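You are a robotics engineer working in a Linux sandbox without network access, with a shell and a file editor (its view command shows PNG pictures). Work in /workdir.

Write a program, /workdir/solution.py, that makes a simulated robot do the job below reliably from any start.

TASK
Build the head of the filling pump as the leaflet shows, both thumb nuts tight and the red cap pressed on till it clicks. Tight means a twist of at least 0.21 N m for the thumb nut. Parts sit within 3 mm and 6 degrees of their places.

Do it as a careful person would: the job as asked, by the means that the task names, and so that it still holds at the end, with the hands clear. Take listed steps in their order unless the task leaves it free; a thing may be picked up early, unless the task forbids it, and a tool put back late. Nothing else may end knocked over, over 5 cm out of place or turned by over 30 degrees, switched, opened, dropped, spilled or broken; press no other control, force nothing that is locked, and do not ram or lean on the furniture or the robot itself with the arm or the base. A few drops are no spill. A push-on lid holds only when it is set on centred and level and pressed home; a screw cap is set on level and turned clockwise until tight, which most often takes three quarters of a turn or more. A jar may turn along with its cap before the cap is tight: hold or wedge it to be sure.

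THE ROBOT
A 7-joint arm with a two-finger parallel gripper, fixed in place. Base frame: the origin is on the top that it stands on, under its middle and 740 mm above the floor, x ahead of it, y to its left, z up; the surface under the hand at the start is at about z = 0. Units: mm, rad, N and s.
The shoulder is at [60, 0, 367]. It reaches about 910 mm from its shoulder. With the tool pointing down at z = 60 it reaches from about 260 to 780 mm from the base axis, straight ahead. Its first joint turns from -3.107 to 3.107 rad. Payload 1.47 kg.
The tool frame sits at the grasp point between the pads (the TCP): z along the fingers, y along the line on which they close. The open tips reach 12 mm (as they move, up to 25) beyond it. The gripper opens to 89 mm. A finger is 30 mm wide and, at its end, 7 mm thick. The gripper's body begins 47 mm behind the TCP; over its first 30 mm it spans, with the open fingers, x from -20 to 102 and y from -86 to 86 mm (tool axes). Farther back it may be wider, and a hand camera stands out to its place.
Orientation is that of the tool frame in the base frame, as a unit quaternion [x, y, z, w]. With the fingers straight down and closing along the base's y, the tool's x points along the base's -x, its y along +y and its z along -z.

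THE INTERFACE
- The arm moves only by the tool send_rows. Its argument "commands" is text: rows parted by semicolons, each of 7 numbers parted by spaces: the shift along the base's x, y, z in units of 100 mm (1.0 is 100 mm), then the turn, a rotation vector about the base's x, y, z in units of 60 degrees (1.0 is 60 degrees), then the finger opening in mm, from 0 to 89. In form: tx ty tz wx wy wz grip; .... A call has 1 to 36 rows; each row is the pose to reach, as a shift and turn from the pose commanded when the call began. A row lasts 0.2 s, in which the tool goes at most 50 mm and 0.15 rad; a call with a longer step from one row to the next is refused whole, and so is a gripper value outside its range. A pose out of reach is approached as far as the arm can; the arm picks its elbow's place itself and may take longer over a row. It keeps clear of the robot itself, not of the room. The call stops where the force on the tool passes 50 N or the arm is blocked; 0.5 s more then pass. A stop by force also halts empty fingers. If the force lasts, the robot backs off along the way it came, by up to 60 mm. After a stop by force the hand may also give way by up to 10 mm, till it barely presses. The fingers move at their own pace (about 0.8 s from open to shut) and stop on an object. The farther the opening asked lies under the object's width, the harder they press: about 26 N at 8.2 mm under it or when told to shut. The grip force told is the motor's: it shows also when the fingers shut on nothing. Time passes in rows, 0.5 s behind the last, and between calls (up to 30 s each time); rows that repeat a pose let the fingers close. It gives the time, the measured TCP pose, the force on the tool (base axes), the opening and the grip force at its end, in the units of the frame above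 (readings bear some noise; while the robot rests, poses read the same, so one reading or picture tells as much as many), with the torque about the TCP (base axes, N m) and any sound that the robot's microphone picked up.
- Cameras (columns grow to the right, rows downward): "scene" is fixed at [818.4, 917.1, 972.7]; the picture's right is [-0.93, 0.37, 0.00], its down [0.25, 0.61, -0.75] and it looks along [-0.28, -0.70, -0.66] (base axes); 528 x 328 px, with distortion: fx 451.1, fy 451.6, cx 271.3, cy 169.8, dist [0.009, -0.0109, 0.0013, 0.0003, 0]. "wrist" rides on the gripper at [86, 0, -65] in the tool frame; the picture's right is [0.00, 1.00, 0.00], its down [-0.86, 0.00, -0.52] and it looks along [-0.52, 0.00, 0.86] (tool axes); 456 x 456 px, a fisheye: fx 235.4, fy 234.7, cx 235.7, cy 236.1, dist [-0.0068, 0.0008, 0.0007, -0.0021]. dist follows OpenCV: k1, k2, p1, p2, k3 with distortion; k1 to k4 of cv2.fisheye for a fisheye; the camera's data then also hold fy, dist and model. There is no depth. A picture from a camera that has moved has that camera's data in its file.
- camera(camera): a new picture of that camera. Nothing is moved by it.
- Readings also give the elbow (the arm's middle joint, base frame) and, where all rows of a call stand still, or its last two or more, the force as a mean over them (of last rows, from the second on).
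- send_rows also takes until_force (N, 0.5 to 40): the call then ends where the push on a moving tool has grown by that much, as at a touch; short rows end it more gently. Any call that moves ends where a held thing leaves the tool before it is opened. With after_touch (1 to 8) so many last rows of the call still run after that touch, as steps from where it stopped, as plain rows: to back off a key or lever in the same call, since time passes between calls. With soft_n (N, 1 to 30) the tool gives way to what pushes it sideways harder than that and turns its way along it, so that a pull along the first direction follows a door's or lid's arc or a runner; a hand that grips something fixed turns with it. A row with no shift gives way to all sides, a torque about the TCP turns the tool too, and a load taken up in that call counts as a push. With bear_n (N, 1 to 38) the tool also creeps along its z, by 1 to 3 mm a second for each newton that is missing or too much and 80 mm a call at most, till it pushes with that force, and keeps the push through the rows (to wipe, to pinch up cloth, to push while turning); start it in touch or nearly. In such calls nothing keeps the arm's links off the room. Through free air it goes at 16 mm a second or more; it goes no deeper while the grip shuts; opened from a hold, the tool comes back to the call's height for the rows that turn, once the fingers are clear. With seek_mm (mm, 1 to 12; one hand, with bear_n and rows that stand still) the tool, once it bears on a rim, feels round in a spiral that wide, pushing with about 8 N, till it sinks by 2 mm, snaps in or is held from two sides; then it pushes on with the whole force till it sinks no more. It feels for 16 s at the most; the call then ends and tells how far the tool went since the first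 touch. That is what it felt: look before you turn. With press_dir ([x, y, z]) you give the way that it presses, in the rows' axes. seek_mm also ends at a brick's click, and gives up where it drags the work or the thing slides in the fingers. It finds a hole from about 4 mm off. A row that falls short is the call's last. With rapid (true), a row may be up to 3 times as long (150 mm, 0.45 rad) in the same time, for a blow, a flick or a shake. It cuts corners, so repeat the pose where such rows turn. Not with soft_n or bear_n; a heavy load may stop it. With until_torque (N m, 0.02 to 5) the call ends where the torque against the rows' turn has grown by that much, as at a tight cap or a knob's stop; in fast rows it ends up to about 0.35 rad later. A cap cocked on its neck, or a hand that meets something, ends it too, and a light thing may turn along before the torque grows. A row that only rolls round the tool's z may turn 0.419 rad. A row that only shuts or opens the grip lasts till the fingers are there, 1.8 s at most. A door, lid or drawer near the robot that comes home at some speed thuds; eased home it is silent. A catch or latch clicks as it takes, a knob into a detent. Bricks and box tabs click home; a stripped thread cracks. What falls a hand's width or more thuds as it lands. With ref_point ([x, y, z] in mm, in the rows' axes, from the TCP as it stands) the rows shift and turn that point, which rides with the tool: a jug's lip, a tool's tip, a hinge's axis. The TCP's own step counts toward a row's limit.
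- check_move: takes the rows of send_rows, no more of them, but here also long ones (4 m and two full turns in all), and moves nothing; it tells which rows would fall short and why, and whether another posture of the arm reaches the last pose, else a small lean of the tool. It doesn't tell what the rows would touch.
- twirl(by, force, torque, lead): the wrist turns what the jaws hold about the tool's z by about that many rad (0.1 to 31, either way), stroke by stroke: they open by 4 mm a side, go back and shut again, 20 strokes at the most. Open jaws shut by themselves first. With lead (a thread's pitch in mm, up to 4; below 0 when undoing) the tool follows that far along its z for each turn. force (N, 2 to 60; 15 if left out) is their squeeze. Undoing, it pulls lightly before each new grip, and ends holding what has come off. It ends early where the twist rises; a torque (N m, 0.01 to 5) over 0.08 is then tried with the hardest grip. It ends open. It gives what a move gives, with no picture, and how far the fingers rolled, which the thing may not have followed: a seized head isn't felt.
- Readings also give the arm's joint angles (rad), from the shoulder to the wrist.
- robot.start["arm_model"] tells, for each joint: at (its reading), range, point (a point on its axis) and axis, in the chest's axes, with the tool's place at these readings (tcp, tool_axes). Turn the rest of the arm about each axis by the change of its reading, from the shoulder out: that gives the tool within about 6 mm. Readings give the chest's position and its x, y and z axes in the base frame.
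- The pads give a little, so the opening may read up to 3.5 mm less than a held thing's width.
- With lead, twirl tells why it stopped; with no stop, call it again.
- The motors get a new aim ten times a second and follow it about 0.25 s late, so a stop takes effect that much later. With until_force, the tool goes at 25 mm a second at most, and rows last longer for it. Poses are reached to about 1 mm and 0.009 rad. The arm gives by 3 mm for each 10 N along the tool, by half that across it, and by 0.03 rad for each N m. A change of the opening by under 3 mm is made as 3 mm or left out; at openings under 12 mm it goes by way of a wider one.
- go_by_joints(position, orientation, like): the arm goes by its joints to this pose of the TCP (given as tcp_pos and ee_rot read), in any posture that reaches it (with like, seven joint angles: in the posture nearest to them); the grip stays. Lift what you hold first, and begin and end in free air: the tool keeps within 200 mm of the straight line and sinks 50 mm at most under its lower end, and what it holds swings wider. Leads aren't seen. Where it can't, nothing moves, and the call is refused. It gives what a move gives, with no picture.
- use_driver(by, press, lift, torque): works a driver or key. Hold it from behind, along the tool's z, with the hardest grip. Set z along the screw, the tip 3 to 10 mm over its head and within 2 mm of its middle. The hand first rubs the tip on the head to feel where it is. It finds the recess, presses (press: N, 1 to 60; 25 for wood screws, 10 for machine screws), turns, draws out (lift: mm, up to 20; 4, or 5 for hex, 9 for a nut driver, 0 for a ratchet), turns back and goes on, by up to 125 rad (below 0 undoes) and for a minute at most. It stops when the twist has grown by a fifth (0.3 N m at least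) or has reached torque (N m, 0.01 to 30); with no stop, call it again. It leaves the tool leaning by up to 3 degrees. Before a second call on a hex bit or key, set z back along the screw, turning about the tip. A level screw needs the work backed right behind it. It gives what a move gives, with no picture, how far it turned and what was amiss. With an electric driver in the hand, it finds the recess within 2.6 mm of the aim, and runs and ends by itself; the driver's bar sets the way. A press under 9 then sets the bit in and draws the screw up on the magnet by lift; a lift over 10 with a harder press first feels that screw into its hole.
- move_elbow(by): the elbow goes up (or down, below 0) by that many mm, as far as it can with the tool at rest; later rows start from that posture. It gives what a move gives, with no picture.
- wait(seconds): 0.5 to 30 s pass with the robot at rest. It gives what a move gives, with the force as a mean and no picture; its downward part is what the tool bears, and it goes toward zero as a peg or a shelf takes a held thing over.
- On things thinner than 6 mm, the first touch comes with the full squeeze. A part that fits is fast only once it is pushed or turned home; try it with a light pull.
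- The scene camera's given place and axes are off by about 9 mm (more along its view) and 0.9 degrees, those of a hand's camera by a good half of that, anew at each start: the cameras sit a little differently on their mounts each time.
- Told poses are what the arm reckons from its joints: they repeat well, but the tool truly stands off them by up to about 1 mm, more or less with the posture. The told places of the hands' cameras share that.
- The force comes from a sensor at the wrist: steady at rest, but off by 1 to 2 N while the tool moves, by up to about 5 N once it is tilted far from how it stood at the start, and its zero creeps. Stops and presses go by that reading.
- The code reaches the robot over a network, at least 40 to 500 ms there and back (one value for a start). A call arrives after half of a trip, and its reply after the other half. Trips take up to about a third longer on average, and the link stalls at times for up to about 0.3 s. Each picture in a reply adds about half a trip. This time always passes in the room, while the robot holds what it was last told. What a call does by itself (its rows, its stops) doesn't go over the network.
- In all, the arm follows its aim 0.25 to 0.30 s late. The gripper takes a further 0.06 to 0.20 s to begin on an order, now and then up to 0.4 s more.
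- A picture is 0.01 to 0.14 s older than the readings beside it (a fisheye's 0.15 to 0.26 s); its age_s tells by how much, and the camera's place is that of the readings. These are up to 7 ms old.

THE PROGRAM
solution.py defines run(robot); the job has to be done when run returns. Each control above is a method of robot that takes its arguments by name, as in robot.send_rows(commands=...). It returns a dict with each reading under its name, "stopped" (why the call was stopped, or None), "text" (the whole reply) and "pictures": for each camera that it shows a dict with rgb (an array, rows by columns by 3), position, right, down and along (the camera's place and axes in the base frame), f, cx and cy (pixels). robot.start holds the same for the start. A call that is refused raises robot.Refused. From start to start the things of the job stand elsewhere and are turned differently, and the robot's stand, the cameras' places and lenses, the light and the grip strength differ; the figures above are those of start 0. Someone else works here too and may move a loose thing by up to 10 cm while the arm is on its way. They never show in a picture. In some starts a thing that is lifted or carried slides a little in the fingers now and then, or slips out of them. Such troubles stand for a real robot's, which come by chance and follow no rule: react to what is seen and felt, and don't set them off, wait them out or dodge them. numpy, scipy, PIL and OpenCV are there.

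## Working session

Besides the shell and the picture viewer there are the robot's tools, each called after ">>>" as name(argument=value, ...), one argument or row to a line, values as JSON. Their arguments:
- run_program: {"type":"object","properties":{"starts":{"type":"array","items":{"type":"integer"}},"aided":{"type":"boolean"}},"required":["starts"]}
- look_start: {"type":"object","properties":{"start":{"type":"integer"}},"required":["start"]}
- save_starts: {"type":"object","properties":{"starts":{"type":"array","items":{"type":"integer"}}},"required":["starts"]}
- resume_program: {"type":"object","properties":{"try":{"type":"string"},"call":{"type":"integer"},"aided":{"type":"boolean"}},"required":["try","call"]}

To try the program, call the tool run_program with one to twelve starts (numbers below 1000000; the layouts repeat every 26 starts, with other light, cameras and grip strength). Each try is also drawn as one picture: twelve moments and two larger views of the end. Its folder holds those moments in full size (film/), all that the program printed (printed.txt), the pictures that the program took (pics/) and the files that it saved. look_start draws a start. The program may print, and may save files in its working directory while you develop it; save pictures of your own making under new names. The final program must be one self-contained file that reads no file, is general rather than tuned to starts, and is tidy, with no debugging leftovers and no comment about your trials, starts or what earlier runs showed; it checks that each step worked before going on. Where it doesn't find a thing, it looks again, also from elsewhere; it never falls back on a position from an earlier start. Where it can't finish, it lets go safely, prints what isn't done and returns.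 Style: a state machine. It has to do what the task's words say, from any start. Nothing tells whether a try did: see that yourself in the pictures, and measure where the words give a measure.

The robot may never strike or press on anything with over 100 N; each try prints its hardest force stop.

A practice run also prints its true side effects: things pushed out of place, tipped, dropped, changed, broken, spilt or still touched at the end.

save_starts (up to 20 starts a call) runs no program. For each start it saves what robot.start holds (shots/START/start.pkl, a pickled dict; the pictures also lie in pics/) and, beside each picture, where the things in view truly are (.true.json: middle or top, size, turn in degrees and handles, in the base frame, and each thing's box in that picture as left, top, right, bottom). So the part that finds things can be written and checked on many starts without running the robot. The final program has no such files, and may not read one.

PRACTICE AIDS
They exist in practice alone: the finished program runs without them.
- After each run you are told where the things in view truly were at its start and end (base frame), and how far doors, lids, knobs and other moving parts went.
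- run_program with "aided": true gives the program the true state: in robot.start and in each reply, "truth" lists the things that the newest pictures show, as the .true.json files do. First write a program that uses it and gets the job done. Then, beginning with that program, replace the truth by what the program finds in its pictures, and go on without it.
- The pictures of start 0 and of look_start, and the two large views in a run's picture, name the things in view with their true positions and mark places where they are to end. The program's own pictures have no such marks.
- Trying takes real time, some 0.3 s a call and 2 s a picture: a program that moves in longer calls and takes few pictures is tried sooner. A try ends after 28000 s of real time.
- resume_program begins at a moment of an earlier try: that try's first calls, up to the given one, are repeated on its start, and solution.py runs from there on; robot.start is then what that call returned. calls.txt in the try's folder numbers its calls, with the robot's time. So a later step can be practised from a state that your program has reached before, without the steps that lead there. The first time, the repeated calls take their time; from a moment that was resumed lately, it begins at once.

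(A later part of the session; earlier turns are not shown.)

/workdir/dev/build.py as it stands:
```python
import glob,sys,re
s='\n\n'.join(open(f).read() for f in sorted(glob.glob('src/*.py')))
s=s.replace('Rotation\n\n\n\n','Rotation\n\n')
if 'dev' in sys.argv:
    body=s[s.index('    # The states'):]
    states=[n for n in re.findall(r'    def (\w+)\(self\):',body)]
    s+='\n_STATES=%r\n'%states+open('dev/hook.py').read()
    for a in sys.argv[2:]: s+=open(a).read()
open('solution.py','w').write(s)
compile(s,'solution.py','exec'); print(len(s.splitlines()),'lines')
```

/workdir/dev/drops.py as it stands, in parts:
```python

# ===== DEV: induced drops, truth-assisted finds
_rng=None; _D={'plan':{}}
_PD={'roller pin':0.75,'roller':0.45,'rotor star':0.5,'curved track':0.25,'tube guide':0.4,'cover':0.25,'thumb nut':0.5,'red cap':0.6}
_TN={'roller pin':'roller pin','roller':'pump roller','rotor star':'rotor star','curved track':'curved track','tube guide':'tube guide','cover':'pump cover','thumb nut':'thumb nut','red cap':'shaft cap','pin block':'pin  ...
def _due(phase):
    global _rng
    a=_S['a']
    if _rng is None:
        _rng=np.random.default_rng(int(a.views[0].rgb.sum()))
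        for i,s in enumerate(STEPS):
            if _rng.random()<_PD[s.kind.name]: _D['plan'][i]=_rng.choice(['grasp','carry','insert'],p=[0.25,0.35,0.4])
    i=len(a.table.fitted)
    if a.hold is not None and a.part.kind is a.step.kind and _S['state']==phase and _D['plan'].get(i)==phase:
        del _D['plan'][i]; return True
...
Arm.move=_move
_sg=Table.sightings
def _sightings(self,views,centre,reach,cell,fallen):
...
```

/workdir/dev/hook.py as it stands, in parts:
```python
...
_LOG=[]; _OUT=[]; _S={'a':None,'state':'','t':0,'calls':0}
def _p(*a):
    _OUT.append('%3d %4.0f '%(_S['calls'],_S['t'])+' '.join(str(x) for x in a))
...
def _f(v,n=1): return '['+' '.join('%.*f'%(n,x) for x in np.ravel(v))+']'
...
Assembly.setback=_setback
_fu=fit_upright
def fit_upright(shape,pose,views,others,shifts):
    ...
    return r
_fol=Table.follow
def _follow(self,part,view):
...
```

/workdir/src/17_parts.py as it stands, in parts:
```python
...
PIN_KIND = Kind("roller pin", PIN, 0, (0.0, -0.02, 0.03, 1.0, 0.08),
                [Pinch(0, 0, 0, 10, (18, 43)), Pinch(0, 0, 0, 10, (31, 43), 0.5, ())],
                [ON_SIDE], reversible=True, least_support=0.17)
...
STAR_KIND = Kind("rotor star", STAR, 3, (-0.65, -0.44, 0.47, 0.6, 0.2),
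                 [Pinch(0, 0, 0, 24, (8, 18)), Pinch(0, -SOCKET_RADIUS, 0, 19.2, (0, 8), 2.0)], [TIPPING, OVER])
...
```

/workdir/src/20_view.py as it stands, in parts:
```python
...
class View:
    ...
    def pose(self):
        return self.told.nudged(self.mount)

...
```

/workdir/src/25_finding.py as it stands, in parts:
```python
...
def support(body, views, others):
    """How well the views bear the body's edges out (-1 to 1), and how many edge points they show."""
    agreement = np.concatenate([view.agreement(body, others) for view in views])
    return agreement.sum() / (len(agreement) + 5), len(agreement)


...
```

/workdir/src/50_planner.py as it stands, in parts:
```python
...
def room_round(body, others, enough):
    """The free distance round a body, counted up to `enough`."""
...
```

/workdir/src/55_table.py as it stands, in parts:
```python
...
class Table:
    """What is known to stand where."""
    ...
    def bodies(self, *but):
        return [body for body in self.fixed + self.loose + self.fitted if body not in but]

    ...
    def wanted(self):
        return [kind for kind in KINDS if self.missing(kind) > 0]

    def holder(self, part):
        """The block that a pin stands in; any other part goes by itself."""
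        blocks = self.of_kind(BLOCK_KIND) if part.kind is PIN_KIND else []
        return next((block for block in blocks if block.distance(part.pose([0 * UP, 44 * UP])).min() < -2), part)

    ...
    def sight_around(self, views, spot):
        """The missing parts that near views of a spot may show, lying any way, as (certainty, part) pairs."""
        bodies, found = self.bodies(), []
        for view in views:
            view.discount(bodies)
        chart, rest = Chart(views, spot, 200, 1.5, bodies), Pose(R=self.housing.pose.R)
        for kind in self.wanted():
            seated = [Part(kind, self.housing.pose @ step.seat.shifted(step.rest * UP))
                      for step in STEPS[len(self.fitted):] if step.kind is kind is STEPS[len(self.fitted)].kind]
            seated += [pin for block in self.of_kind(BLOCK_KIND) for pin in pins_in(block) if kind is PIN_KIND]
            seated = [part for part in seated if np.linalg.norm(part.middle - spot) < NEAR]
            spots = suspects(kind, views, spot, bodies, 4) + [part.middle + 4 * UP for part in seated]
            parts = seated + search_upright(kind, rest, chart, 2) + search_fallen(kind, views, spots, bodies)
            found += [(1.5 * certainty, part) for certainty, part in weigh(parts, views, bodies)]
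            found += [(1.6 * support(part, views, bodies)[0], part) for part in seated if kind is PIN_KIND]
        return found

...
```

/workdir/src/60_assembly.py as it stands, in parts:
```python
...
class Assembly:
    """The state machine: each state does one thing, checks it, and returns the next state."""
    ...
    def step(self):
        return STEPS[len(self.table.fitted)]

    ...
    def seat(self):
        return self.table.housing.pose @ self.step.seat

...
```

```bash
cd /workdir && python - <<'EOF'
s=open('src/55_table.py').read()
s=s.replace("""            found += [(1.6 * support(part, views, bodies)[0], part) for part in seated if kind is PIN_KIND]
""","""            found += [(0.275 * support(part, views, bodies)[0] / kind.least_support, part) for part in seated]
""")
open('src/55_table.py','w').write(s)
EOF
ls runs | tail -14; grep -n -B22 -A6 "pic 56$" runs/017_start106/trace.txt | cut -c1-200
```

```text
016_start97
016_start99
017_start104
017_start105
017_start106
017_start107
017_start108
017_start109
017_start110
017_start111
017_start112
017_start113
017_start114
017_start115
212-227  553    DROP rotor star insert [357 -74 173]
213-231  560 == lose 6 tcp [369 -72 210]
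214-233  564 Setback: the rotor star slipped out over its seat
215-233  564 == verify 6 tcp [368 -72 260]
216-234  564   pic 51
217-234  564    seat 1 [0.12 0.12 0.13 0.09 0.06 0.05 0.08 0.14] h 0.1
218-236  569   pic 52
219-236  569    seat 2 [0.12 0.12 0.10 0.08 0.09 0.11 0.12 0.15] h 0.1
220-238  575   pic 53
221-238  575    seat 3 [0.06 0.06 0.08 0.08 0.09 0.08 0.09 0.13] h 0.3
222-238  575 Setback: the rotor star sits too high
223-238  575 == choose 6 tcp [372 -143 243]
224-238  575 == approach 6 tcp [372 -143 243]
225-238  575    rotor star [363.1 -72.4 150.3] cost 2.00 tilt 0 tips [-0.0 -11.5 10.0] w 24 ways 1 1 q [-0.24 -0.47 0.01 2.65 0.00 0.96 -0.48]
226-241  585   pic 54
227-241  585    follow rotor star True [-0.3 -0.4 0.0] s 0.45
228-242  590 == grasp 6 tcp [367 -70 176]
229-243  590   pic 55
230-243  590    follow rotor star False [0.0 0.0 0.0] s -0.02
231-244  594 Setback: the rotor star has gone
232-244  594 == choose 6 tcp [367 -71 272]
233-244  594 == inspect 6 tcp [367 -71 272]
234:247  598   pic 56
235-247  598    follow thumb nut False [0.0 0.0 0.0] s 0.12
236-249  601   pic 57
237-251  606   pic 58
238-251  606    sight b nut 0.40 [361 -212 8] l0 off 1 | b nut 0.31 [361 -212 8] l180 off 24 | b nut 0.17 [481 15 24] l0 off 258
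239-251  606    truth ('b nut', (362.0, -213.0, 8.0), 0) (' star', (363.0, -72.0, 117.0), 0)
240-251  606    add thumb nut [361 -212 8] zaxis [0.0 0.0 1.0] b 0.40
```

```bash
cd /workdir && python - <<'EOF'
s=open('dev/hook.py').read()
a=s.index('_fu=fit_upright'); b=s.index('_fol=Table.follow')
s=s[:a]+'''_his=Assembly.height_in_seat
def _his2(self,expected):
    n=len(_LOG); r=_his(self,expected); m=self.seat(self.step.kind.shape.middle)
    tr=sorted([t for c in _LOG[n:] for t in c['truth'] or [] if t['name']==_TN[self.step.kind.name]],key=lambda t:np.linalg.norm(t['centre']-m))
    _p('   seat',len(_LOG)-n,'views h',r if r is None else round(r,1),*[('true',_f(t['centre']-m),t['tilt']) for t in tr[:1]])
    return r
Assembly.height_in_seat=_his2
_TN={'roller pin':'roller pin','roller':'pump roller','rotor star':'rotor star','curved track':'curved track','tube guide':'tube guide','cover':'pump cover','thumb nut':'thumb nut','red cap':'shaft cap','pin block':'pin block'}
_sg=Table.sight_around
def _sightings(self,views,spot):
    F=sorted(_sg(self,views,spot),key=lambda x:-x[0])
    T=[t for c in _LOG[-len(views):] for t in c['truth'] or []]
    new=lambda t,k: t['name']==_TN[k.name] and all(np.linalg.norm(b.middle-t['centre'])>(13 if k is STAR_KIND else 8) for b in self.loose+self.fitted if b.kind is k)
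    def off(p):
        lean=np.degrees(p.pose.lean)
        return min([(round(np.linalg.norm(p.middle-t['centre'])),round(min(abs(lean-t['tilt']),abs(180-lean-t['tilt']) if p.kind.reversible else 999))) for t in T if new(t,p.kind)],default='-')
    ok=[(b,p) for b,p in F if room_round(p,self.bodies(self.holder(p)),1.0)>-2.5]
    _p('   spot',_f(spot,0),'sight',' | '.join('%s %.2f %s l%.0f off %s'%(p.kind.name[-5:],b,_f(p.middle,0),np.degrees(p.pose.lean),off(p)) for b,p in ok[:3]))
    _p('   truth',*{(t['name'][-5:],tuple(t['centre']),t['tilt']) for t in T for k in self.wanted() if new(t,k)})
    return F
Table.sight_around=_sightings
'''+s[b:]
open('dev/hook.py','w').write(s)
s=open('dev/drops.py').read()
s=s[:s.index('_sg=Table.sightings')]+"LONGEST_SEARCH=10\n"
s=s.replace("_PD={'roller pin':0.75,'roller':0.45,'rotor star':0.5,'curved track':0.25,'tube guide':0.4,'cover':0.25,'thumb nut':0.5,'red cap':0.6}","_PD={'roller pin':0.2,'roller':0.17,'rotor star':0.25,'curved track':0.2,'tube guide':0.25,'cover':0.2,'thumb nut':0.2,'red cap':0.25}")
import re
s=re.sub(r"_TN=\{.*\n","",s).replace("p=[0.25,0.35,0.4]","p=[0.35,0.45,0.2]").replace(", truth-assisted finds","")
open('dev/drops.py','w').write(s)
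EOF
cat dev/drops.py | head -16; export OMP_NUM_THREADS=1; (timeout 500 python dev/t12.py "range(0,26,2)" > /tmp/a.txt 2>&1 & timeout 500 python dev/t12.py "range(1,26,2)" > /tmp/b.txt 2>&1; wait); cat /tmp/a.txt /tmp/b.txt | cut -c1-150
```

```text
# ===== DEV: induced drops
_rng=None; _D={'plan':{}}
_PD={'roller pin':0.2,'roller':0.17,'rotor star':0.25,'curved track':0.2,'tube guide':0.25,'cover':0.2,'thumb nut':0.2,'red cap':0.25}
def _due(phase):
    global _rng
    a=_S['a']
    if _rng is None:
        _rng=np.random.default_rng(int(a.views[0].rgb.sum()))
        for i,s in enumerate(STEPS):
            if _rng.random()<_PD[s.kind.name]: _D['plan'][i]=_rng.choice(['grasp','carry','insert'],p=[0.35,0.45,0.2])
    i=len(a.table.fitted)
    if a.hold is not None and a.part.kind is a.step.kind and _S['state']==phase and _D['plan'].get(i)==phase:
        del _D['plan'][i]; return True
def _drop():
    a=_S['a']; _p('   DROP',a.part.kind.name,_S['state'],_f((a.arm.tool@a.hold).p,0)); w=a.plan.grip.width
0 urgent [] 2s
2 urgent [] 1s
   thumb nut [  -2. -161.]  c2.6 t20 x8 z9 ways 1 1 5s q [-1.9  -0.28 -0.02  2.98 -0.05  0.78 -0.04]
   thumb nut [ 362. -213.]  c2.3 t9 x-10 z7 ways 1 1 1s q [-0.75  0.17  0.06  2.48  0.22  0.61  0.69]
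4 urgent [] 1s
6 urgent [] 0s
8 urgent [] 0s
10 urgent [] 1s
12 urgent [] 1s
14 urgent [] 0s
   thumb nut [154. -89.]  c3.0 t29 x9 z12 ways 2 2 3s q [-0.35 -0.22 -0.06  2.96 -0.27  0.91 -0.18]
16 urgent [] 1s
   roller [170. 150.]  c2.7 t0 x-6 z4 ways 3 3 2s q [ 0.57 -0.42  0.48  3.09  0.35  0.61  0.69]
18 urgent [] 0s
20 urgent [] 1s
   tube guide [424. 180.]  c3.0 t19 x0 z24 ways 1 1 0s q [ 0.82  0.21 -0.21  2.43 -0.53  0.63  2.15]
22 urgent [] 1s
24 urgent [] 1s
   tube guide [188.  75.]  c3.6 t9 x1 z19 ways 2 3 3s q [ 0.22 -0.56  0.46  3.14  0.39  0.73 -0.21]
1 urgent [] 4s
   rotor star [837.  78.]  c2.0 t20 x-13 z11 ways 1 1 1s q [ 0.12  1.14 -0.02  0.96 -0.05  0.7   0.16]
   thumb nut [168. -98.]  c4.5 t9 x-10 z7 ways 2 3 6s q [-0.36 -0.48 -0.46  3.12 -0.4   0.68  0.11]
3 urgent [] 1s
   roller [535. 682.]  c2.5 t39 x-11 z14 ways 1 1 2s q [ 0.93  1.21  0.06  1.03  0.11  0.21 -0.21]
   tube guide [460. 728.]  c2.7 t39 x-14 z28 ways 1 1 0s q [ 1.14  1.18 -0.12  1.06 -0.25  0.24  0.48]
   thumb nut [ 205. -138.]  c2.3 t9 x-6 z7 ways 1 1 13s q [-0.78 -0.29  0.02  3.01  0.02  0.6   0.01]
   red cap [298.  53.]  c2.3 t0 x-0 z4 ways 1 1 2s q [ 0.42 -0.27 -0.26  3.04 -0.19  0.37 -0.18]
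5 urgent [] 1s
   rotor star [759. 329.]  c2.0 t20 x-13 z11 ways 1 1 0s q [ 0.49  1.13 -0.04  0.97 -0.17  0.73  0.55]
   curved track [ 206. -141.]  c1.9 t9 x5 z40 ways 1 3 3s q [-0.61 -0.43 -0.14  2.98 -0.3   0.72 -0.66]
7 urgent [] 3s
   thumb nut [221. 183.]  c2.7 t0 x-12 z8 ways 1 3 3s q [ 1.17 -0.3  -0.36  3.03 -0.27  0.4  -1.28]
9 urgent ['thumb nut'] 3s
   thumb nut [244. -44.] -> [363. 366.] c4.0 t0 x9 z4 ways 3 3 2s q [ 0.12 -0.47 -0.56  3.11 -0.44  0.64 -0.25]
11 urgent [] 1s
13 urgent [] 1s
   roller [248.  55.]  c2.4 t9 x-1 z7 ways 2 2 11s q [ 0.46 -0.29 -0.11  3.01 -0.18  0.59 -0.26]
15 urgent [] 1s
   curved track [ 156. -110.]  c4.5 t20 x11 z42 ways 2 3 1s q [-0.04 -0.65 -0.36  3.09 -0.63  0.97 -0.57]
17 urgent [] 0s
19 urgent [] 1s
   roller [255. -26.]  c1.9 t0 x-6 z4 ways 3 3 8s q [-0.4  -0.28  0.35  3.04  0.27  0.38 -0.04]
   tube guide [233. 129.]  c2.3 t0 x0 z23 ways 1 3 8s q [ 1.11 -0.54 -0.71  3.1  -0.67  0.57 -0.88]
21 urgent [] 1s
   rotor star [523. -73.]  c2.2 t19 x-13 z11 ways 1 1 1s q [-0.33  0.51  0.1   1.93  0.16  1.   -2.68]
   curved track [ 136. -161.]  c2.2 t9 x5 z40 ways 1 3 1s q [-1.37 -0.56  0.27  3.05  0.38  0.79  0.52]
   thumb nut [223.  34.]  c2.7 t20 x8 z9 ways 2 2 29s q [ 0.45 -0.22 -0.05  2.94 -0.2   0.76 -0.21]
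23 urgent [] 1s
25 urgent [] 0s
```

```bash
cd /workdir && cp -r src old/src_018 && python dev/build.py dev dev/drops.py
```

```text
1991 lines
```

>>> run_program(
  starts=[116,117,118,119,120,121,122,123,124,125,126,127],
  aided=true,
)

```text
start 116: the program ran to its end; ended at 1385 s after 533 calls; force stops 0; side effects: none; picture: runs/018_start116/film.png
truly, at the start (base frame, mm): roller pin middle [181.0, 420.0, 26.0], turned -52.0 degrees; pump roller middle [152.0, 330.0, 11.0], turned 105.0 degrees; roller pin middle [205.0, 388.0, 26.0], turned -52.0 degrees; pump roller middle [46.0, 617.0, 11.0], turned -65.0 degrees; pump roller middle [363.0, 346.0, 11.0], turned -41.0 degrees; rotor star middle [71.0, 378.0, 9.0], turned -3.0 degrees; curved track middle [300.0, -66.0, 29.0], turned -84.0 degrees; tube guide middle [146.0, 513.0, 21.0], turned -90.0 degrees; pump cover middle [510.0, 89.0, 10.0], turned -68.0 degrees; thumb nut middle [686.0, 15.0, 8.0], turned 106.0 degrees; thumb nut middle [464.0, -135.0, 8.0], turned -67.0 degrees; shaft cap middle [590.0, -83.0, 10.0], turned -94.0 degrees; leaflet middle [499.0, 424.0, 133.0], turned -42.0 degrees; pin block middle [205.0, 388.0, 8.0], turned -52.0 degrees
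truly, at the end (base frame, mm): pump roller middle [279.0, 241.0, 97.0], turned -135.0 degrees; roller pin middle [311.0, 209.0, 97.0], turned -120.0 degrees; pump roller middle [268.0, 197.0, 97.0], turned 99.0 degrees; roller pin middle [279.0, 241.0, 97.0], turned -60.0 degrees; pump roller middle [311.0, 209.0, 97.0], turned -162.0 degrees; rotor star middle [285.0, 222.0, 117.0], turned -164.0 degrees; curved track middle [302.0, 231.0, 99.0], turned -46.0 degrees; tube guide middle [241.0, 170.0, 91.0], turned 135.0 degrees; pump cover middle [286.0, 216.0, 138.0], turned -45.0 degrees; thumb nut middle [333.0, 169.0, 142.0], turned 126.0 degrees; thumb nut middle [240.0, 262.0, 142.0], turned -34.0 degrees; shaft cap middle [286.0, 216.0, 146.0], turned -8.0 degrees; pin block middle [205.0, 387.0, 8.0], turned -52.0 degrees; leaflet middle [499.0, 424.0, 133.0], turned -42.0 degrees
533 1385 The pump head is built. | real 2030 cpu 262 | setbacks 7

start 117: the program ran to its end; ended at 987 s after 391 calls; force stops 0; side effects: none; picture: runs/018_start117/film.png
truly, at the start (base frame, mm): roller pin middle [312.0, 160.0, 26.0], turned -96.0 degrees; pump roller middle [248.0, 55.0, 11.0], turned 163.0 degrees; roller pin middle [308.0, 121.0, 26.0], turned -96.0 degrees; pump roller middle [413.0, 25.0, 11.0], turned -90.0 degrees; roller pin middle [304.0, 81.0, 26.0], turned -96.0 degrees; pump roller middle [256.0, 262.0, 11.0], turned -157.0 degrees; rotor star middle [321.0, 369.0, 9.0], turned 148.0 degrees; curved track middle [342.0, -581.0, 29.0], turned -61.0 degrees; tube guide middle [451.0, 265.0, 21.0], turned -66.0 degrees; pump cover middle [386.0, -298.0, 10.0], turned -64.0 degrees; thumb nut middle [520.0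, -482.0, 8.0], turned -168.0 degrees; thumb nut middle [175.0, -401.0, 8.0], turned 90.0 degrees; shaft cap middle [204.0, -339.0, 10.0], turned -142.0 degrees; leaflet middle [605.0, -188.0, 133.0], turned -89.0 degrees; pin block middle [308.0, 121.0, 8.0], turned -96.0 degrees
truly, at the end (base frame, mm): roller pin middle [279.0, -100.0, 97.0], turned -135.0 degrees; pump roller middle [248.0, 55.0, 11.0], turned 163.0 degrees; roller pin middle [318.0, -123.0, 97.0], turned -165.0 degrees; pump roller middle [413.0, 25.0, 11.0], turned -90.0 degrees; roller pin middle [325.0, -92.0, 88.0], turned 87.0 degrees; pump roller middle [256.0, 262.0, 11.0], turned -157.0 degrees; rotor star middle [321.0, 369.0, 9.0], turned 148.0 degrees; curved track middle [342.0, -581.0, 29.0], turned -61.0 degrees; tube guide middle [451.0, 265.0, 21.0], turned -66.0 degrees; pump cover middle [386.0, -298.0, 10.0], turned -64.0 degrees; thumb nut middle [520.0, -482.0, 8.0], turned -168.0 degrees; thumb nut middle [175.0, -401.0, 8.0], turned 90.0 degrees; shaft cap middle [204.0, -339.0, 10.0], turned -142.0 degrees; pin block middle [308.0, 120.0, 8.0], turned -96.0 degrees; leaflet middle [605.0, -188.0, 133.0], turned -89.0 degrees
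391  987 Not done, still to be fitted: roller pin, roller, roller, roller, rotor star, curved track, tube guide, cover, thumb nut, thumb nut, red cap | real 1718 cpu 500 | setbacks 5

start 118: the program ran to its end; ended at 755 s after 305 calls; force stops 0; side effects: none; picture: runs/018_start118/film.png
truly, at the start (base frame, mm): roller pin middle [396.0, 296.0, 26.0], turned -91.0 degrees; pump roller middle [481.0, 230.0, 11.0], turned -40.0 degrees; roller pin middle [395.0, 256.0, 26.0], turned -91.0 degrees; pump roller middle [236.0, 420.0, 11.0], turned -37.0 degrees; roller pin middle [395.0, 216.0, 26.0], turned -91.0 degrees; pump roller middle [468.0, 175.0, 11.0], turned -4.0 degrees; rotor star middle [478.0, 350.0, 9.0], turned -78.0 degrees; curved track middle [267.0, -227.0, 29.0], turned -84.0 degrees; tube guide middle [192.0, 295.0, 21.0], turned 93.0 degrees; pump cover middle [416.0, -169.0, 10.0], turned -73.0 degrees; thumb nut middle [154.0, -89.0, 8.0], turned -65.0 degrees; thumb nut middle [485.0, -301.0, 8.0], turned -1.0 degrees; shaft cap middle [582.0, -245.0, 10.0], turned 46.0 degrees
truly, at the end (base frame, mm): roller pin middle [368.0, 27.0, 97.0], turned 165.0 degrees; pump roller middle [481.0, 230.0, 11.0], turned -40.0 degrees; roller pin middle [329.0, 50.0, 97.0], turned -156.0 degrees; pump roller middle [236.0, 420.0, 11.0], turned -37.0 degrees; roller pin middle [396.0, 214.0, 26.0], turned -91.0 degrees; pump roller middle [468.0, 175.0, 11.0], turned -4.0 degrees; rotor star middle [478.0, 350.0, 9.0], turned -78.0 degrees; curved track middle [267.0, -227.0, 29.0], turned -84.0 degrees; tube guide middle [192.0, 295.0, 21.0], turned 93.0 degrees; pump cover middle [416.0, -169.0, 10.0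], turned -73.0 degrees; thumb nut middle [154.0, -89.0, 8.0], turned -65.0 degrees; thumb nut middle [485.0, -301.0, 8.0], turned -1.0 degrees; shaft cap middle [582.0, -245.0, 10.0], turned 46.0 degrees
305  755 Not done, still to be fitted: roller pin, roller, roller, roller, rotor star, curved track, tube guide, cover, thumb nut, thumb nut, red cap | real 1176 cpu 195 | setbacks 3

start 119: the program ran to its end; ended at 1520 s after 533 calls; force stops 0; side effects: none; picture: runs/018_start119/film.png
truly, at the start (base frame, mm): roller pin middle [580.0, 113.0, 26.0], turned -99.0 degrees; pump roller middle [719.0, 86.0, 11.0], turned 156.0 degrees; roller pin middle [574.0, 73.0, 26.0], turned -99.0 degrees; pump roller middle [602.0, -89.0, 11.0], turned -151.0 degrees; roller pin middle [568.0, 34.0, 26.0], turned -99.0 degrees; pump roller middle [536.0, -173.0, 11.0], turned -83.0 degrees; rotor star middle [600.0, 250.0, 9.0], turned 69.0 degrees; curved track middle [156.0, -110.0, 29.0], turned -140.0 degrees; tube guide middle [495.0, 201.0, 21.0], turned 126.0 degrees; pump cover middle [310.0, -306.0, 10.0], turned -41.0 degrees; thumb nut middle [100.0, -329.0, 8.0], turned 3.0 degrees; thumb nut middle [42.0, -291.0, 8.0], turned -46.0 degrees; shaft cap middle [210.0, -418.0, 10.0], turned 87.0 degrees; leaflet middle [651.0, -279.0, 133.0], turned -133.0 degrees
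truly, at the end (base frame, mm): pump roller middle [386.0, -135.0, 97.0], turned 36.0 degrees; pump roller middle [373.0, -91.0, 97.0], turned -1.0 degrees; roller pin middle [418.0, -103.0, 97.0], turned -90.0 degrees; pump roller middle [418.0, -103.0, 97.0], turned 21.0 degrees; rotor star middle [388.0, -105.0, 117.0], turned -135.0 degrees; curved track middle [409.0, -125.0, 99.0], turned -135.0 degrees; tube guide middle [348.0, -64.0, 91.0], turned 45.0 degrees; pump cover middle [393.0, -110.0, 138.0], turned 45.0 degrees; thumb nut middle [346.0, -156.0, 142.0], turned 60.0 degrees; thumb nut middle [439.0, -63.0, 142.0], turned -2.0 degrees; shaft cap middle [392.0, -110.0, 146.0], turned 135.0 degrees; leaflet middle [651.0, -279.0, 133.0], turned -133.0 degrees; pin block middle [574.0, 73.0, 8.0], turned -98.0 degrees
533 1520 The pump head is built. | real 2057 cpu 183 | setbacks 6

start 120: the program ran to its end; ended at 1131 s after 443 calls; force stops 0; side effects: none; picture: runs/018_start120/film.png
truly, at the start (base frame, mm): roller pin middle [462.0, 442.0, 26.0], turned -93.0 degrees; pump roller middle [170.0, 150.0, 11.0], turned -70.0 degrees; roller pin middle [459.0, 402.0, 26.0], turned -93.0 degrees; pump roller middle [474.0, 106.0, 11.0], turned 159.0 degrees; roller pin middle [457.0, 362.0, 26.0], turned -93.0 degrees; pump roller middle [386.0, 420.0, 11.0], turned 15.0 degrees; rotor star middle [151.0, 325.0, 9.0], turned -100.0 degrees; curved track middle [254.0, -10.0, 29.0], turned -113.0 degrees; tube guide middle [462.0, 577.0, 21.0], turned -66.0 degrees; pump cover middle [431.0, -92.0, 10.0], turned -73.0 degrees; thumb nut middle [557.0, -244.0, 8.0], turned 49.0 degrees; thumb nut middle [173.0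, -294.0, 8.0], turned -100.0 degrees; shaft cap middle [266.0, -347.0, 10.0], turned 141.0 degrees; leaflet middle [650.0, 135.0, 133.0], turned -93.0 degrees; pin block middle [459.0, 402.0, 8.0], turned -93.0 degrees
truly, at the end (base frame, mm): pump roller middle [330.0, 149.0, 97.0], turned 90.0 degrees; pump roller middle [368.0, 172.0, 97.0], turned -125.0 degrees; roller pin middle [368.0, 127.0, 97.0], turned -60.0 degrees; pump roller middle [369.0, 128.0, 97.0], turned -105.0 degrees; rotor star middle [348.0, 150.0, 117.0], turned -90.0 degrees; curved track middle [378.0, 151.0, 99.0], turned -90.0 degrees; tube guide middle [291.0, 150.0, 91.0], turned 91.0 degrees; pump cover middle [356.0, 151.0, 138.0], turned -90.0 degrees; thumb nut middle [355.0, 84.0, 142.0], turned 66.0 degrees; thumb nut middle [355.0, 216.0, 142.0], turned 18.0 degrees; shaft cap middle [355.0, 150.0, 146.0], turned -149.0 degrees; leaflet middle [650.0, 135.0, 133.0], turned -93.0 degrees; pin block middle [460.0, 401.0, 8.0], turned -94.0 degrees
443 1131 The pump head is built. | real 1651 cpu 131 | setbacks 4

start 121: the program ran to its end; ended at 1147 s after 426 calls; force stops 0; side effects: none; picture: runs/018_start121/film.png
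truly, at the start (base frame, mm): roller pin middle [359.0, 259.0, 26.0], turned -77.0 degrees; pump roller middle [379.0, 95.0, 11.0], turned -45.0 degrees; pump roller middle [220.0, 287.0, 11.0], turned 154.0 degrees; pump roller middle [315.0, 352.0, 11.0], turned 32.0 degrees; rotor star middle [422.0, 406.0, 9.0], turned 130.0 degrees; curved track middle [188.0, -189.0, 29.0], turned -122.0 degrees; tube guide middle [452.0, 311.0, 21.0], turned 109.0 degrees; pump cover middle [584.0, -319.0, 10.0], turned 94.0 degrees; thumb nut middle [338.0, -287.0, 8.0], turned -159.0 degrees; thumb nut middle [410.0, -425.0, 8.0], turned 121.0 degrees; shaft cap middle [167.0, -445.0, 10.0], turned 11.0 degrees; leaflet middle [571.0, 43.0, 133.0], turned -86.0 degrees; pin block middle [368.0, 220.0, 8.0], turned -77.0 degrees
truly, at the end (base frame, mm): pump roller middle [369.0, -28.0, 97.0], turned -45.0 degrees; roller pin middle [368.0, -73.0, 97.0], turned -167.0 degrees; pump roller middle [329.0, -51.0, 97.0], turned 109.0 degrees; roller pin middle [368.0, -28.0, 97.0], turned -45.0 degrees; pump roller middle [369.0, -73.0, 97.0], turned -103.0 degrees; rotor star middle [359.0, -56.0, 117.0], turned 30.0 degrees; curved track middle [378.0, -50.0, 99.0], turned -90.0 degrees; tube guide middle [291.0, -50.0, 91.0], turned -89.0 degrees; pump cover middle [356.0, -49.0, 138.0], turned 90.0 degrees; thumb nut middle [355.0, 16.0, 142.0], turned -145.0 degrees; thumb nut middle [355.0, -116.0, 142.0], turned 122.0 degrees; shaft cap middle [355.0, -50.0, 146.0], turned 66.0 degrees; leaflet middle [571.0, 43.0, 133.0], turned -86.0 degrees; pin block middle [368.0, 219.0, 8.0], turned -77.0 degrees
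426 1147 The pump head is built. | real 1667 cpu 144 | setbacks 2

start 122: the program ran to its end; ended at 1099 s after 419 calls; force stops 0; side effects: none; picture: runs/018_start122/film.png
truly, at the start (base frame, mm): pump roller middle [322.0, 383.0, 11.0], turned 179.0 degrees; pump roller middle [232.0, 335.0, 11.0], turned 73.0 degrees; pump roller middle [10.0, 282.0, 11.0], turned -99.0 degrees; rotor star middle [3.0, 548.0, 9.0], turned 67.0 degrees; curved track middle [390.0, -16.0, 29.0], turned -56.0 degrees; tube guide middle [196.0, 528.0, 21.0], turned -76.0 degrees; pump cover middle [506.0, 123.0, 10.0], turned -23.0 degrees; thumb nut middle [707.0, -21.0, 8.0], turned 122.0 degrees; thumb nut middle [638.0, 33.0, 8.0], turned -93.0 degrees; shaft cap middle [615.0, -134.0, 10.0], turned -52.0 degrees
truly, at the end (base frame, mm): pump roller middle [312.0, 209.0, 97.0], turned 58.0 degrees; roller pin middle [312.0, 209.0, 97.0], turned -75.0 degrees; pump roller middle [280.0, 241.0, 97.0], turned 58.0 degrees; roller pin middle [280.0, 241.0, 97.0], turned -30.0 degrees; rotor star middle [281.0, 212.0, 117.0], turned -45.0 degrees; curved track middle [303.0, 232.0, 99.0], turned -45.0 degrees; tube guide middle [241.0, 171.0, 91.0], turned -45.0 degrees; pump cover middle [287.0, 216.0, 138.0], turned -45.0 degrees; thumb nut middle [333.0, 169.0, 142.0], turned 126.0 degrees; thumb nut middle [240.0, 262.0, 142.0], turned -78.0 degrees; shaft cap middle [286.0, 216.0, 146.0], turned 1.0 degrees; leaflet middle [540.0, 388.0, 133.0], turned -45.0 degrees; pin block middle [68.0, 377.0, 8.0], turned -39.0 degrees
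419 1099 The pump head is built. | real 1533 cpu 97 | setbacks 3

start 123: the program ran to its end; ended at 1500 s after 606 calls; force stops 0; side effects: none; picture: runs/018_start123/film.png
truly, at the start (base frame, mm): roller pin middle [275.0, 298.0, 26.0], turned -59.0 degrees; pump roller middle [420.0, -121.0, 11.0], turned 38.0 degrees; roller pin middle [295.0, 264.0, 26.0], turned -59.0 degrees; pump roller middle [255.0, -26.0, 11.0], turned 132.0 degrees; roller pin middle [316.0, 229.0, 26.0], turned -59.0 degrees; pump roller middle [181.0, 394.0, 11.0], turned 171.0 degrees; rotor star middle [119.0, 360.0, 9.0], turned 141.0 degrees; curved track middle [538.0, -196.0, 29.0], turned -40.0 degrees; tube guide middle [233.0, 129.0, 21.0], turned -159.0 degrees; pump cover middle [670.0, -86.0, 10.0], turned -39.0 degrees; thumb nut middle [492.0, -50.0, 8.0], turned 91.0 degrees; thumb nut middle [741.0, -277.0, 8.0], turned 55.0 degrees; shaft cap middle [620.0, -325.0, 10.0], turned -58.0 degrees
truly, at the end (base frame, mm): pump roller middle [410.0, 55.0, 97.0], turned -52.0 degrees; pump roller middle [453.0, 68.0, 97.0], turned 155.0 degrees; roller pin middle [421.0, 100.0, 97.0], turned -11.0 degrees; pump roller middle [420.0, 100.0, 97.0], turned -71.0 degrees; rotor star middle [434.0, 73.0, 117.0], turned 75.0 degrees; curved track middle [444.0, 91.0, 99.0], turned -45.0 degrees; tube guide middle [383.0, 29.0, 91.0], turned -45.0 degrees; pump cover middle [428.0, 74.0, 138.0], turned 135.0 degrees; thumb nut middle [474.0, 28.0, 142.0], turned 79.0 degrees; thumb nut middle [381.0, 121.0, 142.0], turned 69.0 degrees; shaft cap middle [428.0, 74.0, 146.0], turned 2.0 degrees; leaflet middle [608.0, 296.0, 133.0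], turned -49.0 degrees; pin block middle [296.0, 264.0, 8.0], turned -59.0 degrees
606 1500 The pump head is built. | real 2119 cpu 251 | setbacks 11

start 124: the program ran to its end; ended at 1092 s after 467 calls; force stops 0; side effects: none; picture: runs/018_start124/film.png
truly, at the start (base frame, mm): roller pin middle [311.0, 304.0, 26.0], turned -83.0 degrees; pump roller middle [507.0, 247.0, 11.0], turned 44.0 degrees; roller pin middle [316.0, 264.0, 26.0], turned -83.0 degrees; pump roller middle [390.0, 432.0, 11.0], turned -107.0 degrees; roller pin middle [321.0, 224.0, 26.0], turned -83.0 degrees; pump roller middle [245.0, 360.0, 11.0], turned -50.0 degrees; rotor star middle [321.0, 532.0, 9.0], turned -62.0 degrees; curved track middle [242.0, -129.0, 29.0], turned -76.0 degrees; tube guide middle [424.0, 180.0, 21.0], turned -152.0 degrees; pump cover middle [425.0, -198.0, 10.0], turned 75.0 degrees; thumb nut middle [385.0, -420.0, 8.0], turned -85.0 degrees; thumb nut middle [541.0, -347.0, 8.0], turned 25.0 degrees; shaft cap middle [462.0, -338.0, 10.0], turned 11.0 degrees; leaflet middle [644.0, 50.0, 133.0], turned -90.0 degrees
truly, at the end (base frame, mm): roller pin middle [368.0, 72.0, 97.0], turned -72.0 degrees; pump roller middle [369.0, 72.0, 97.0], turned 89.0 degrees; roller pin middle [368.0, 27.0, 97.0], turned 150.0 degrees; pump roller middle [330.0, 50.0, 97.0], turned -152.0 degrees; pump roller middle [368.0, 27.0, 97.0], turned 176.0 degrees; rotor star middle [359.0, 56.0, 117.0], turned 150.0 degrees; curved track middle [378.0, 49.0, 99.0], turned -90.0 degrees; tube guide middle [291.0, 50.0, 91.0], turned 90.0 degrees; pump cover middle [356.0, 50.0, 138.0], turned 90.0 degrees; thumb nut middle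 [355.0, 116.0, 142.0], turned -63.0 degrees; thumb nut middle [355.0, -16.0, 142.0], turned 28.0 degrees; shaft cap middle [355.0, 50.0, 146.0], turned 70.0 degrees; leaflet middle [644.0, 50.0, 133.0], turned -90.0 degrees; pin block middle [316.0, 264.0, 8.0], turned -82.0 degrees
467 1092 The pump head is built. | real 1581 cpu 121 | setbacks 3

start 125: the program ran to its end; ended at 1912 s after 726 calls; force stops 0; side effects: none; picture: runs/018_start125/film.png
truly, at the start (base frame, mm): roller pin middle [609.0, 109.0, 26.0], turned -127.0 degrees; pump roller middle [644.0, 57.0, 11.0], turned 135.0 degrees; roller pin middle [585.0, 77.0, 26.0], turned -127.0 degrees; pump roller middle [424.0, 124.0, 11.0], turned -60.0 degrees; roller pin middle [561.0, 45.0, 26.0], turned -127.0 degrees; pump roller middle [620.0, 8.0, 11.0], turned -179.0 degrees; rotor star middle [534.0, -76.0, 9.0], turned 104.0 degrees; curved track middle [136.0, -161.0, 29.0], turned -112.0 degrees; tube guide middle [503.0, 207.0, 21.0], turned -139.0 degrees; pump cover middle [280.0, -235.0, 10.0], turned 55.0 degrees; thumb nut middle [223.0, 34.0, 8.0], turned -47.0 degrees; thumb nut middle [119.0, -345.0, 8.0], turned -158.0 degrees; shaft cap middle [32.0, -373.0, 10.0], turned -146.0 degrees; leaflet middle [587.0, -252.0, 133.0], turned -134.0 degrees
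truly, at the end (base frame, mm): pump roller middle [374.0, -20.0, 97.0], turned -74.0 degrees; rotor star middle [399.0, -37.0, 117.0], turned 105.0 degrees; curved track middle [408.0, -55.0, 99.0], turned -135.0 degrees; tube guide middle [347.0, 7.0, 91.0], turned -135.0 degrees; pump cover middle [392.0, -39.0, 138.0], turned 45.0 degrees; thumb nut middle [439.0, 8.0, 142.0], turned -124.0 degrees; thumb nut middle [346.0, -85.0, 142.0], turned -112.0 degrees; shaft cap middle [165.0, -283.0, 11.0], turned 14.0 degrees; leaflet middle [587.0, -252.0, 133.0], turned -134.0 degrees
726 1912 Not done, still to be fitted: red cap | real 2604 cpu 322 | setbacks 17

start 126: the program ran to its end; ended at 1214 s after 487 calls; force stops 0; side effects: none; picture: runs/018_start126/film.png
truly, at the start (base frame, mm): roller pin middle [740.0, 139.0, 26.0], turned -135.0 degrees; pump roller middle [756.0, 71.0, 11.0], turned -158.0 degrees; roller pin middle [712.0, 111.0, 26.0], turned -135.0 degrees; pump roller middle [667.0, -4.0, 11.0], turned -62.0 degrees; roller pin middle [684.0, 83.0, 26.0], turned -135.0 degrees; pump roller middle [651.0, 298.0, 11.0], turned -111.0 degrees; rotor star middle [696.0, 215.0, 9.0], turned 70.0 degrees; curved track middle [308.0, -28.0, 29.0], turned -124.0 degrees; tube guide middle [613.0, 174.0, 21.0], turned 159.0 degrees; pump cover middle [414.0, -192.0, 10.0], turned -120.0 degrees; thumb nut middle [305.0, -428.0, 8.0], turned -18.0 degrees; thumb nut middle [274.0, -275.0, 8.0], turned 120.0 degrees; shaft cap middle [461.0, -325.0, 10.0], turned -66.0 degrees
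truly, at the end (base frame, mm): pump roller middle [492.0, -28.0, 97.0], turned 118.0 degrees; pump roller middle [523.0, 4.0, 97.0], turned -32.0 degrees; roller pin middle [492.0, -28.0, 97.0], turned 102.0 degrees; pump roller middle [480.0, 16.0, 97.0], turned -6.0 degrees; rotor star middle [506.0, -2.0, 117.0], turned 105.0 degrees; curved track middle [515.0, -20.0, 99.0], turned -135.0 degrees; tube guide middle [453.0, 42.0, 91.0], turned -135.0 degrees; pump cover middle [499.0, -3.0, 138.0], turned 45.0 degrees; thumb nut middle [452.0, -50.0, 142.0], turned 0.0 degrees; thumb nut middle [545.0, 43.0, 142.0], turned 135.0 degrees; shaft cap middle [499.0, -3.0, 146.0], turned -46.0 degrees; leaflet middle [730.0, -190.0, 133.0], turned -137.0 degrees; pin block middle [712.0, 109.0, 8.0], turned -135.0 degrees
487 1214 The pump head is built. | real 1751 cpu 162 | setbacks 4

start 127: the program ran to its end; ended at 1406 s after 514 calls; force stops 0; side effects: none; picture: runs/018_start127/film.png
truly, at the start (base frame, mm): roller pin middle [351.0, 328.0, 26.0], turned -42.0 degrees; pump roller middle [80.0, 494.0, 11.0], turned 72.0 degrees; roller pin middle [380.0, 301.0, 26.0], turned -42.0 degrees; pump roller middle [450.0, 19.0, 11.0], turned -54.0 degrees; roller pin middle [410.0, 274.0, 26.0], turned -42.0 degrees; pump roller middle [216.0, 253.0, 11.0], turned 146.0 degrees; rotor star middle [90.0, 373.0, 9.0], turned -2.0 degrees; curved track middle [484.0, -155.0, 29.0], turned -77.0 degrees; tube guide middle [365.0, 527.0, 21.0], turned -65.0 degrees; pump cover middle [596.0, -16.0, 10.0], turned -30.0 degrees; thumb nut middle [372.0, -39.0, 8.0], turned 84.0 degrees; thumb nut middle [724.0, -222.0, 8.0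], turned 97.0 degrees; shaft cap middle [766.0, -157.0, 10.0], turned -53.0 degrees
truly, at the end (base frame, mm): pump roller middle [339.0, 127.0, 97.0], turned -152.0 degrees; roller pin middle [382.0, 139.0, 97.0], turned -104.0 degrees; pump roller middle [350.0, 170.0, 97.0], turned 91.0 degrees; pump roller middle [383.0, 139.0, 97.0], turned 26.0 degrees; rotor star middle [356.0, 152.0, 117.0], turned -165.0 degrees; curved track middle [373.0, 161.0, 99.0], turned -45.0 degrees; tube guide middle [312.0, 99.0, 91.0], turned 135.0 degrees; pump cover middle [357.0, 146.0, 138.0], turned -45.0 degrees; thumb nut middle [404.0, 98.0, 142.0], turned 114.0 degrees; thumb nut middle [310.0, 192.0, 142.0], turned 125.0 degrees; shaft cap middle [357.0, 145.0, 146.0], turned -145.0 degrees; pin block middle [380.0, 301.0, 8.0], turned -42.0 degrees; leaflet middle [618.0, 292.0, 133.0], turned -42.0 degrees
514 1406 The pump head is built. | real 1856 cpu 161 | setbacks 5
```

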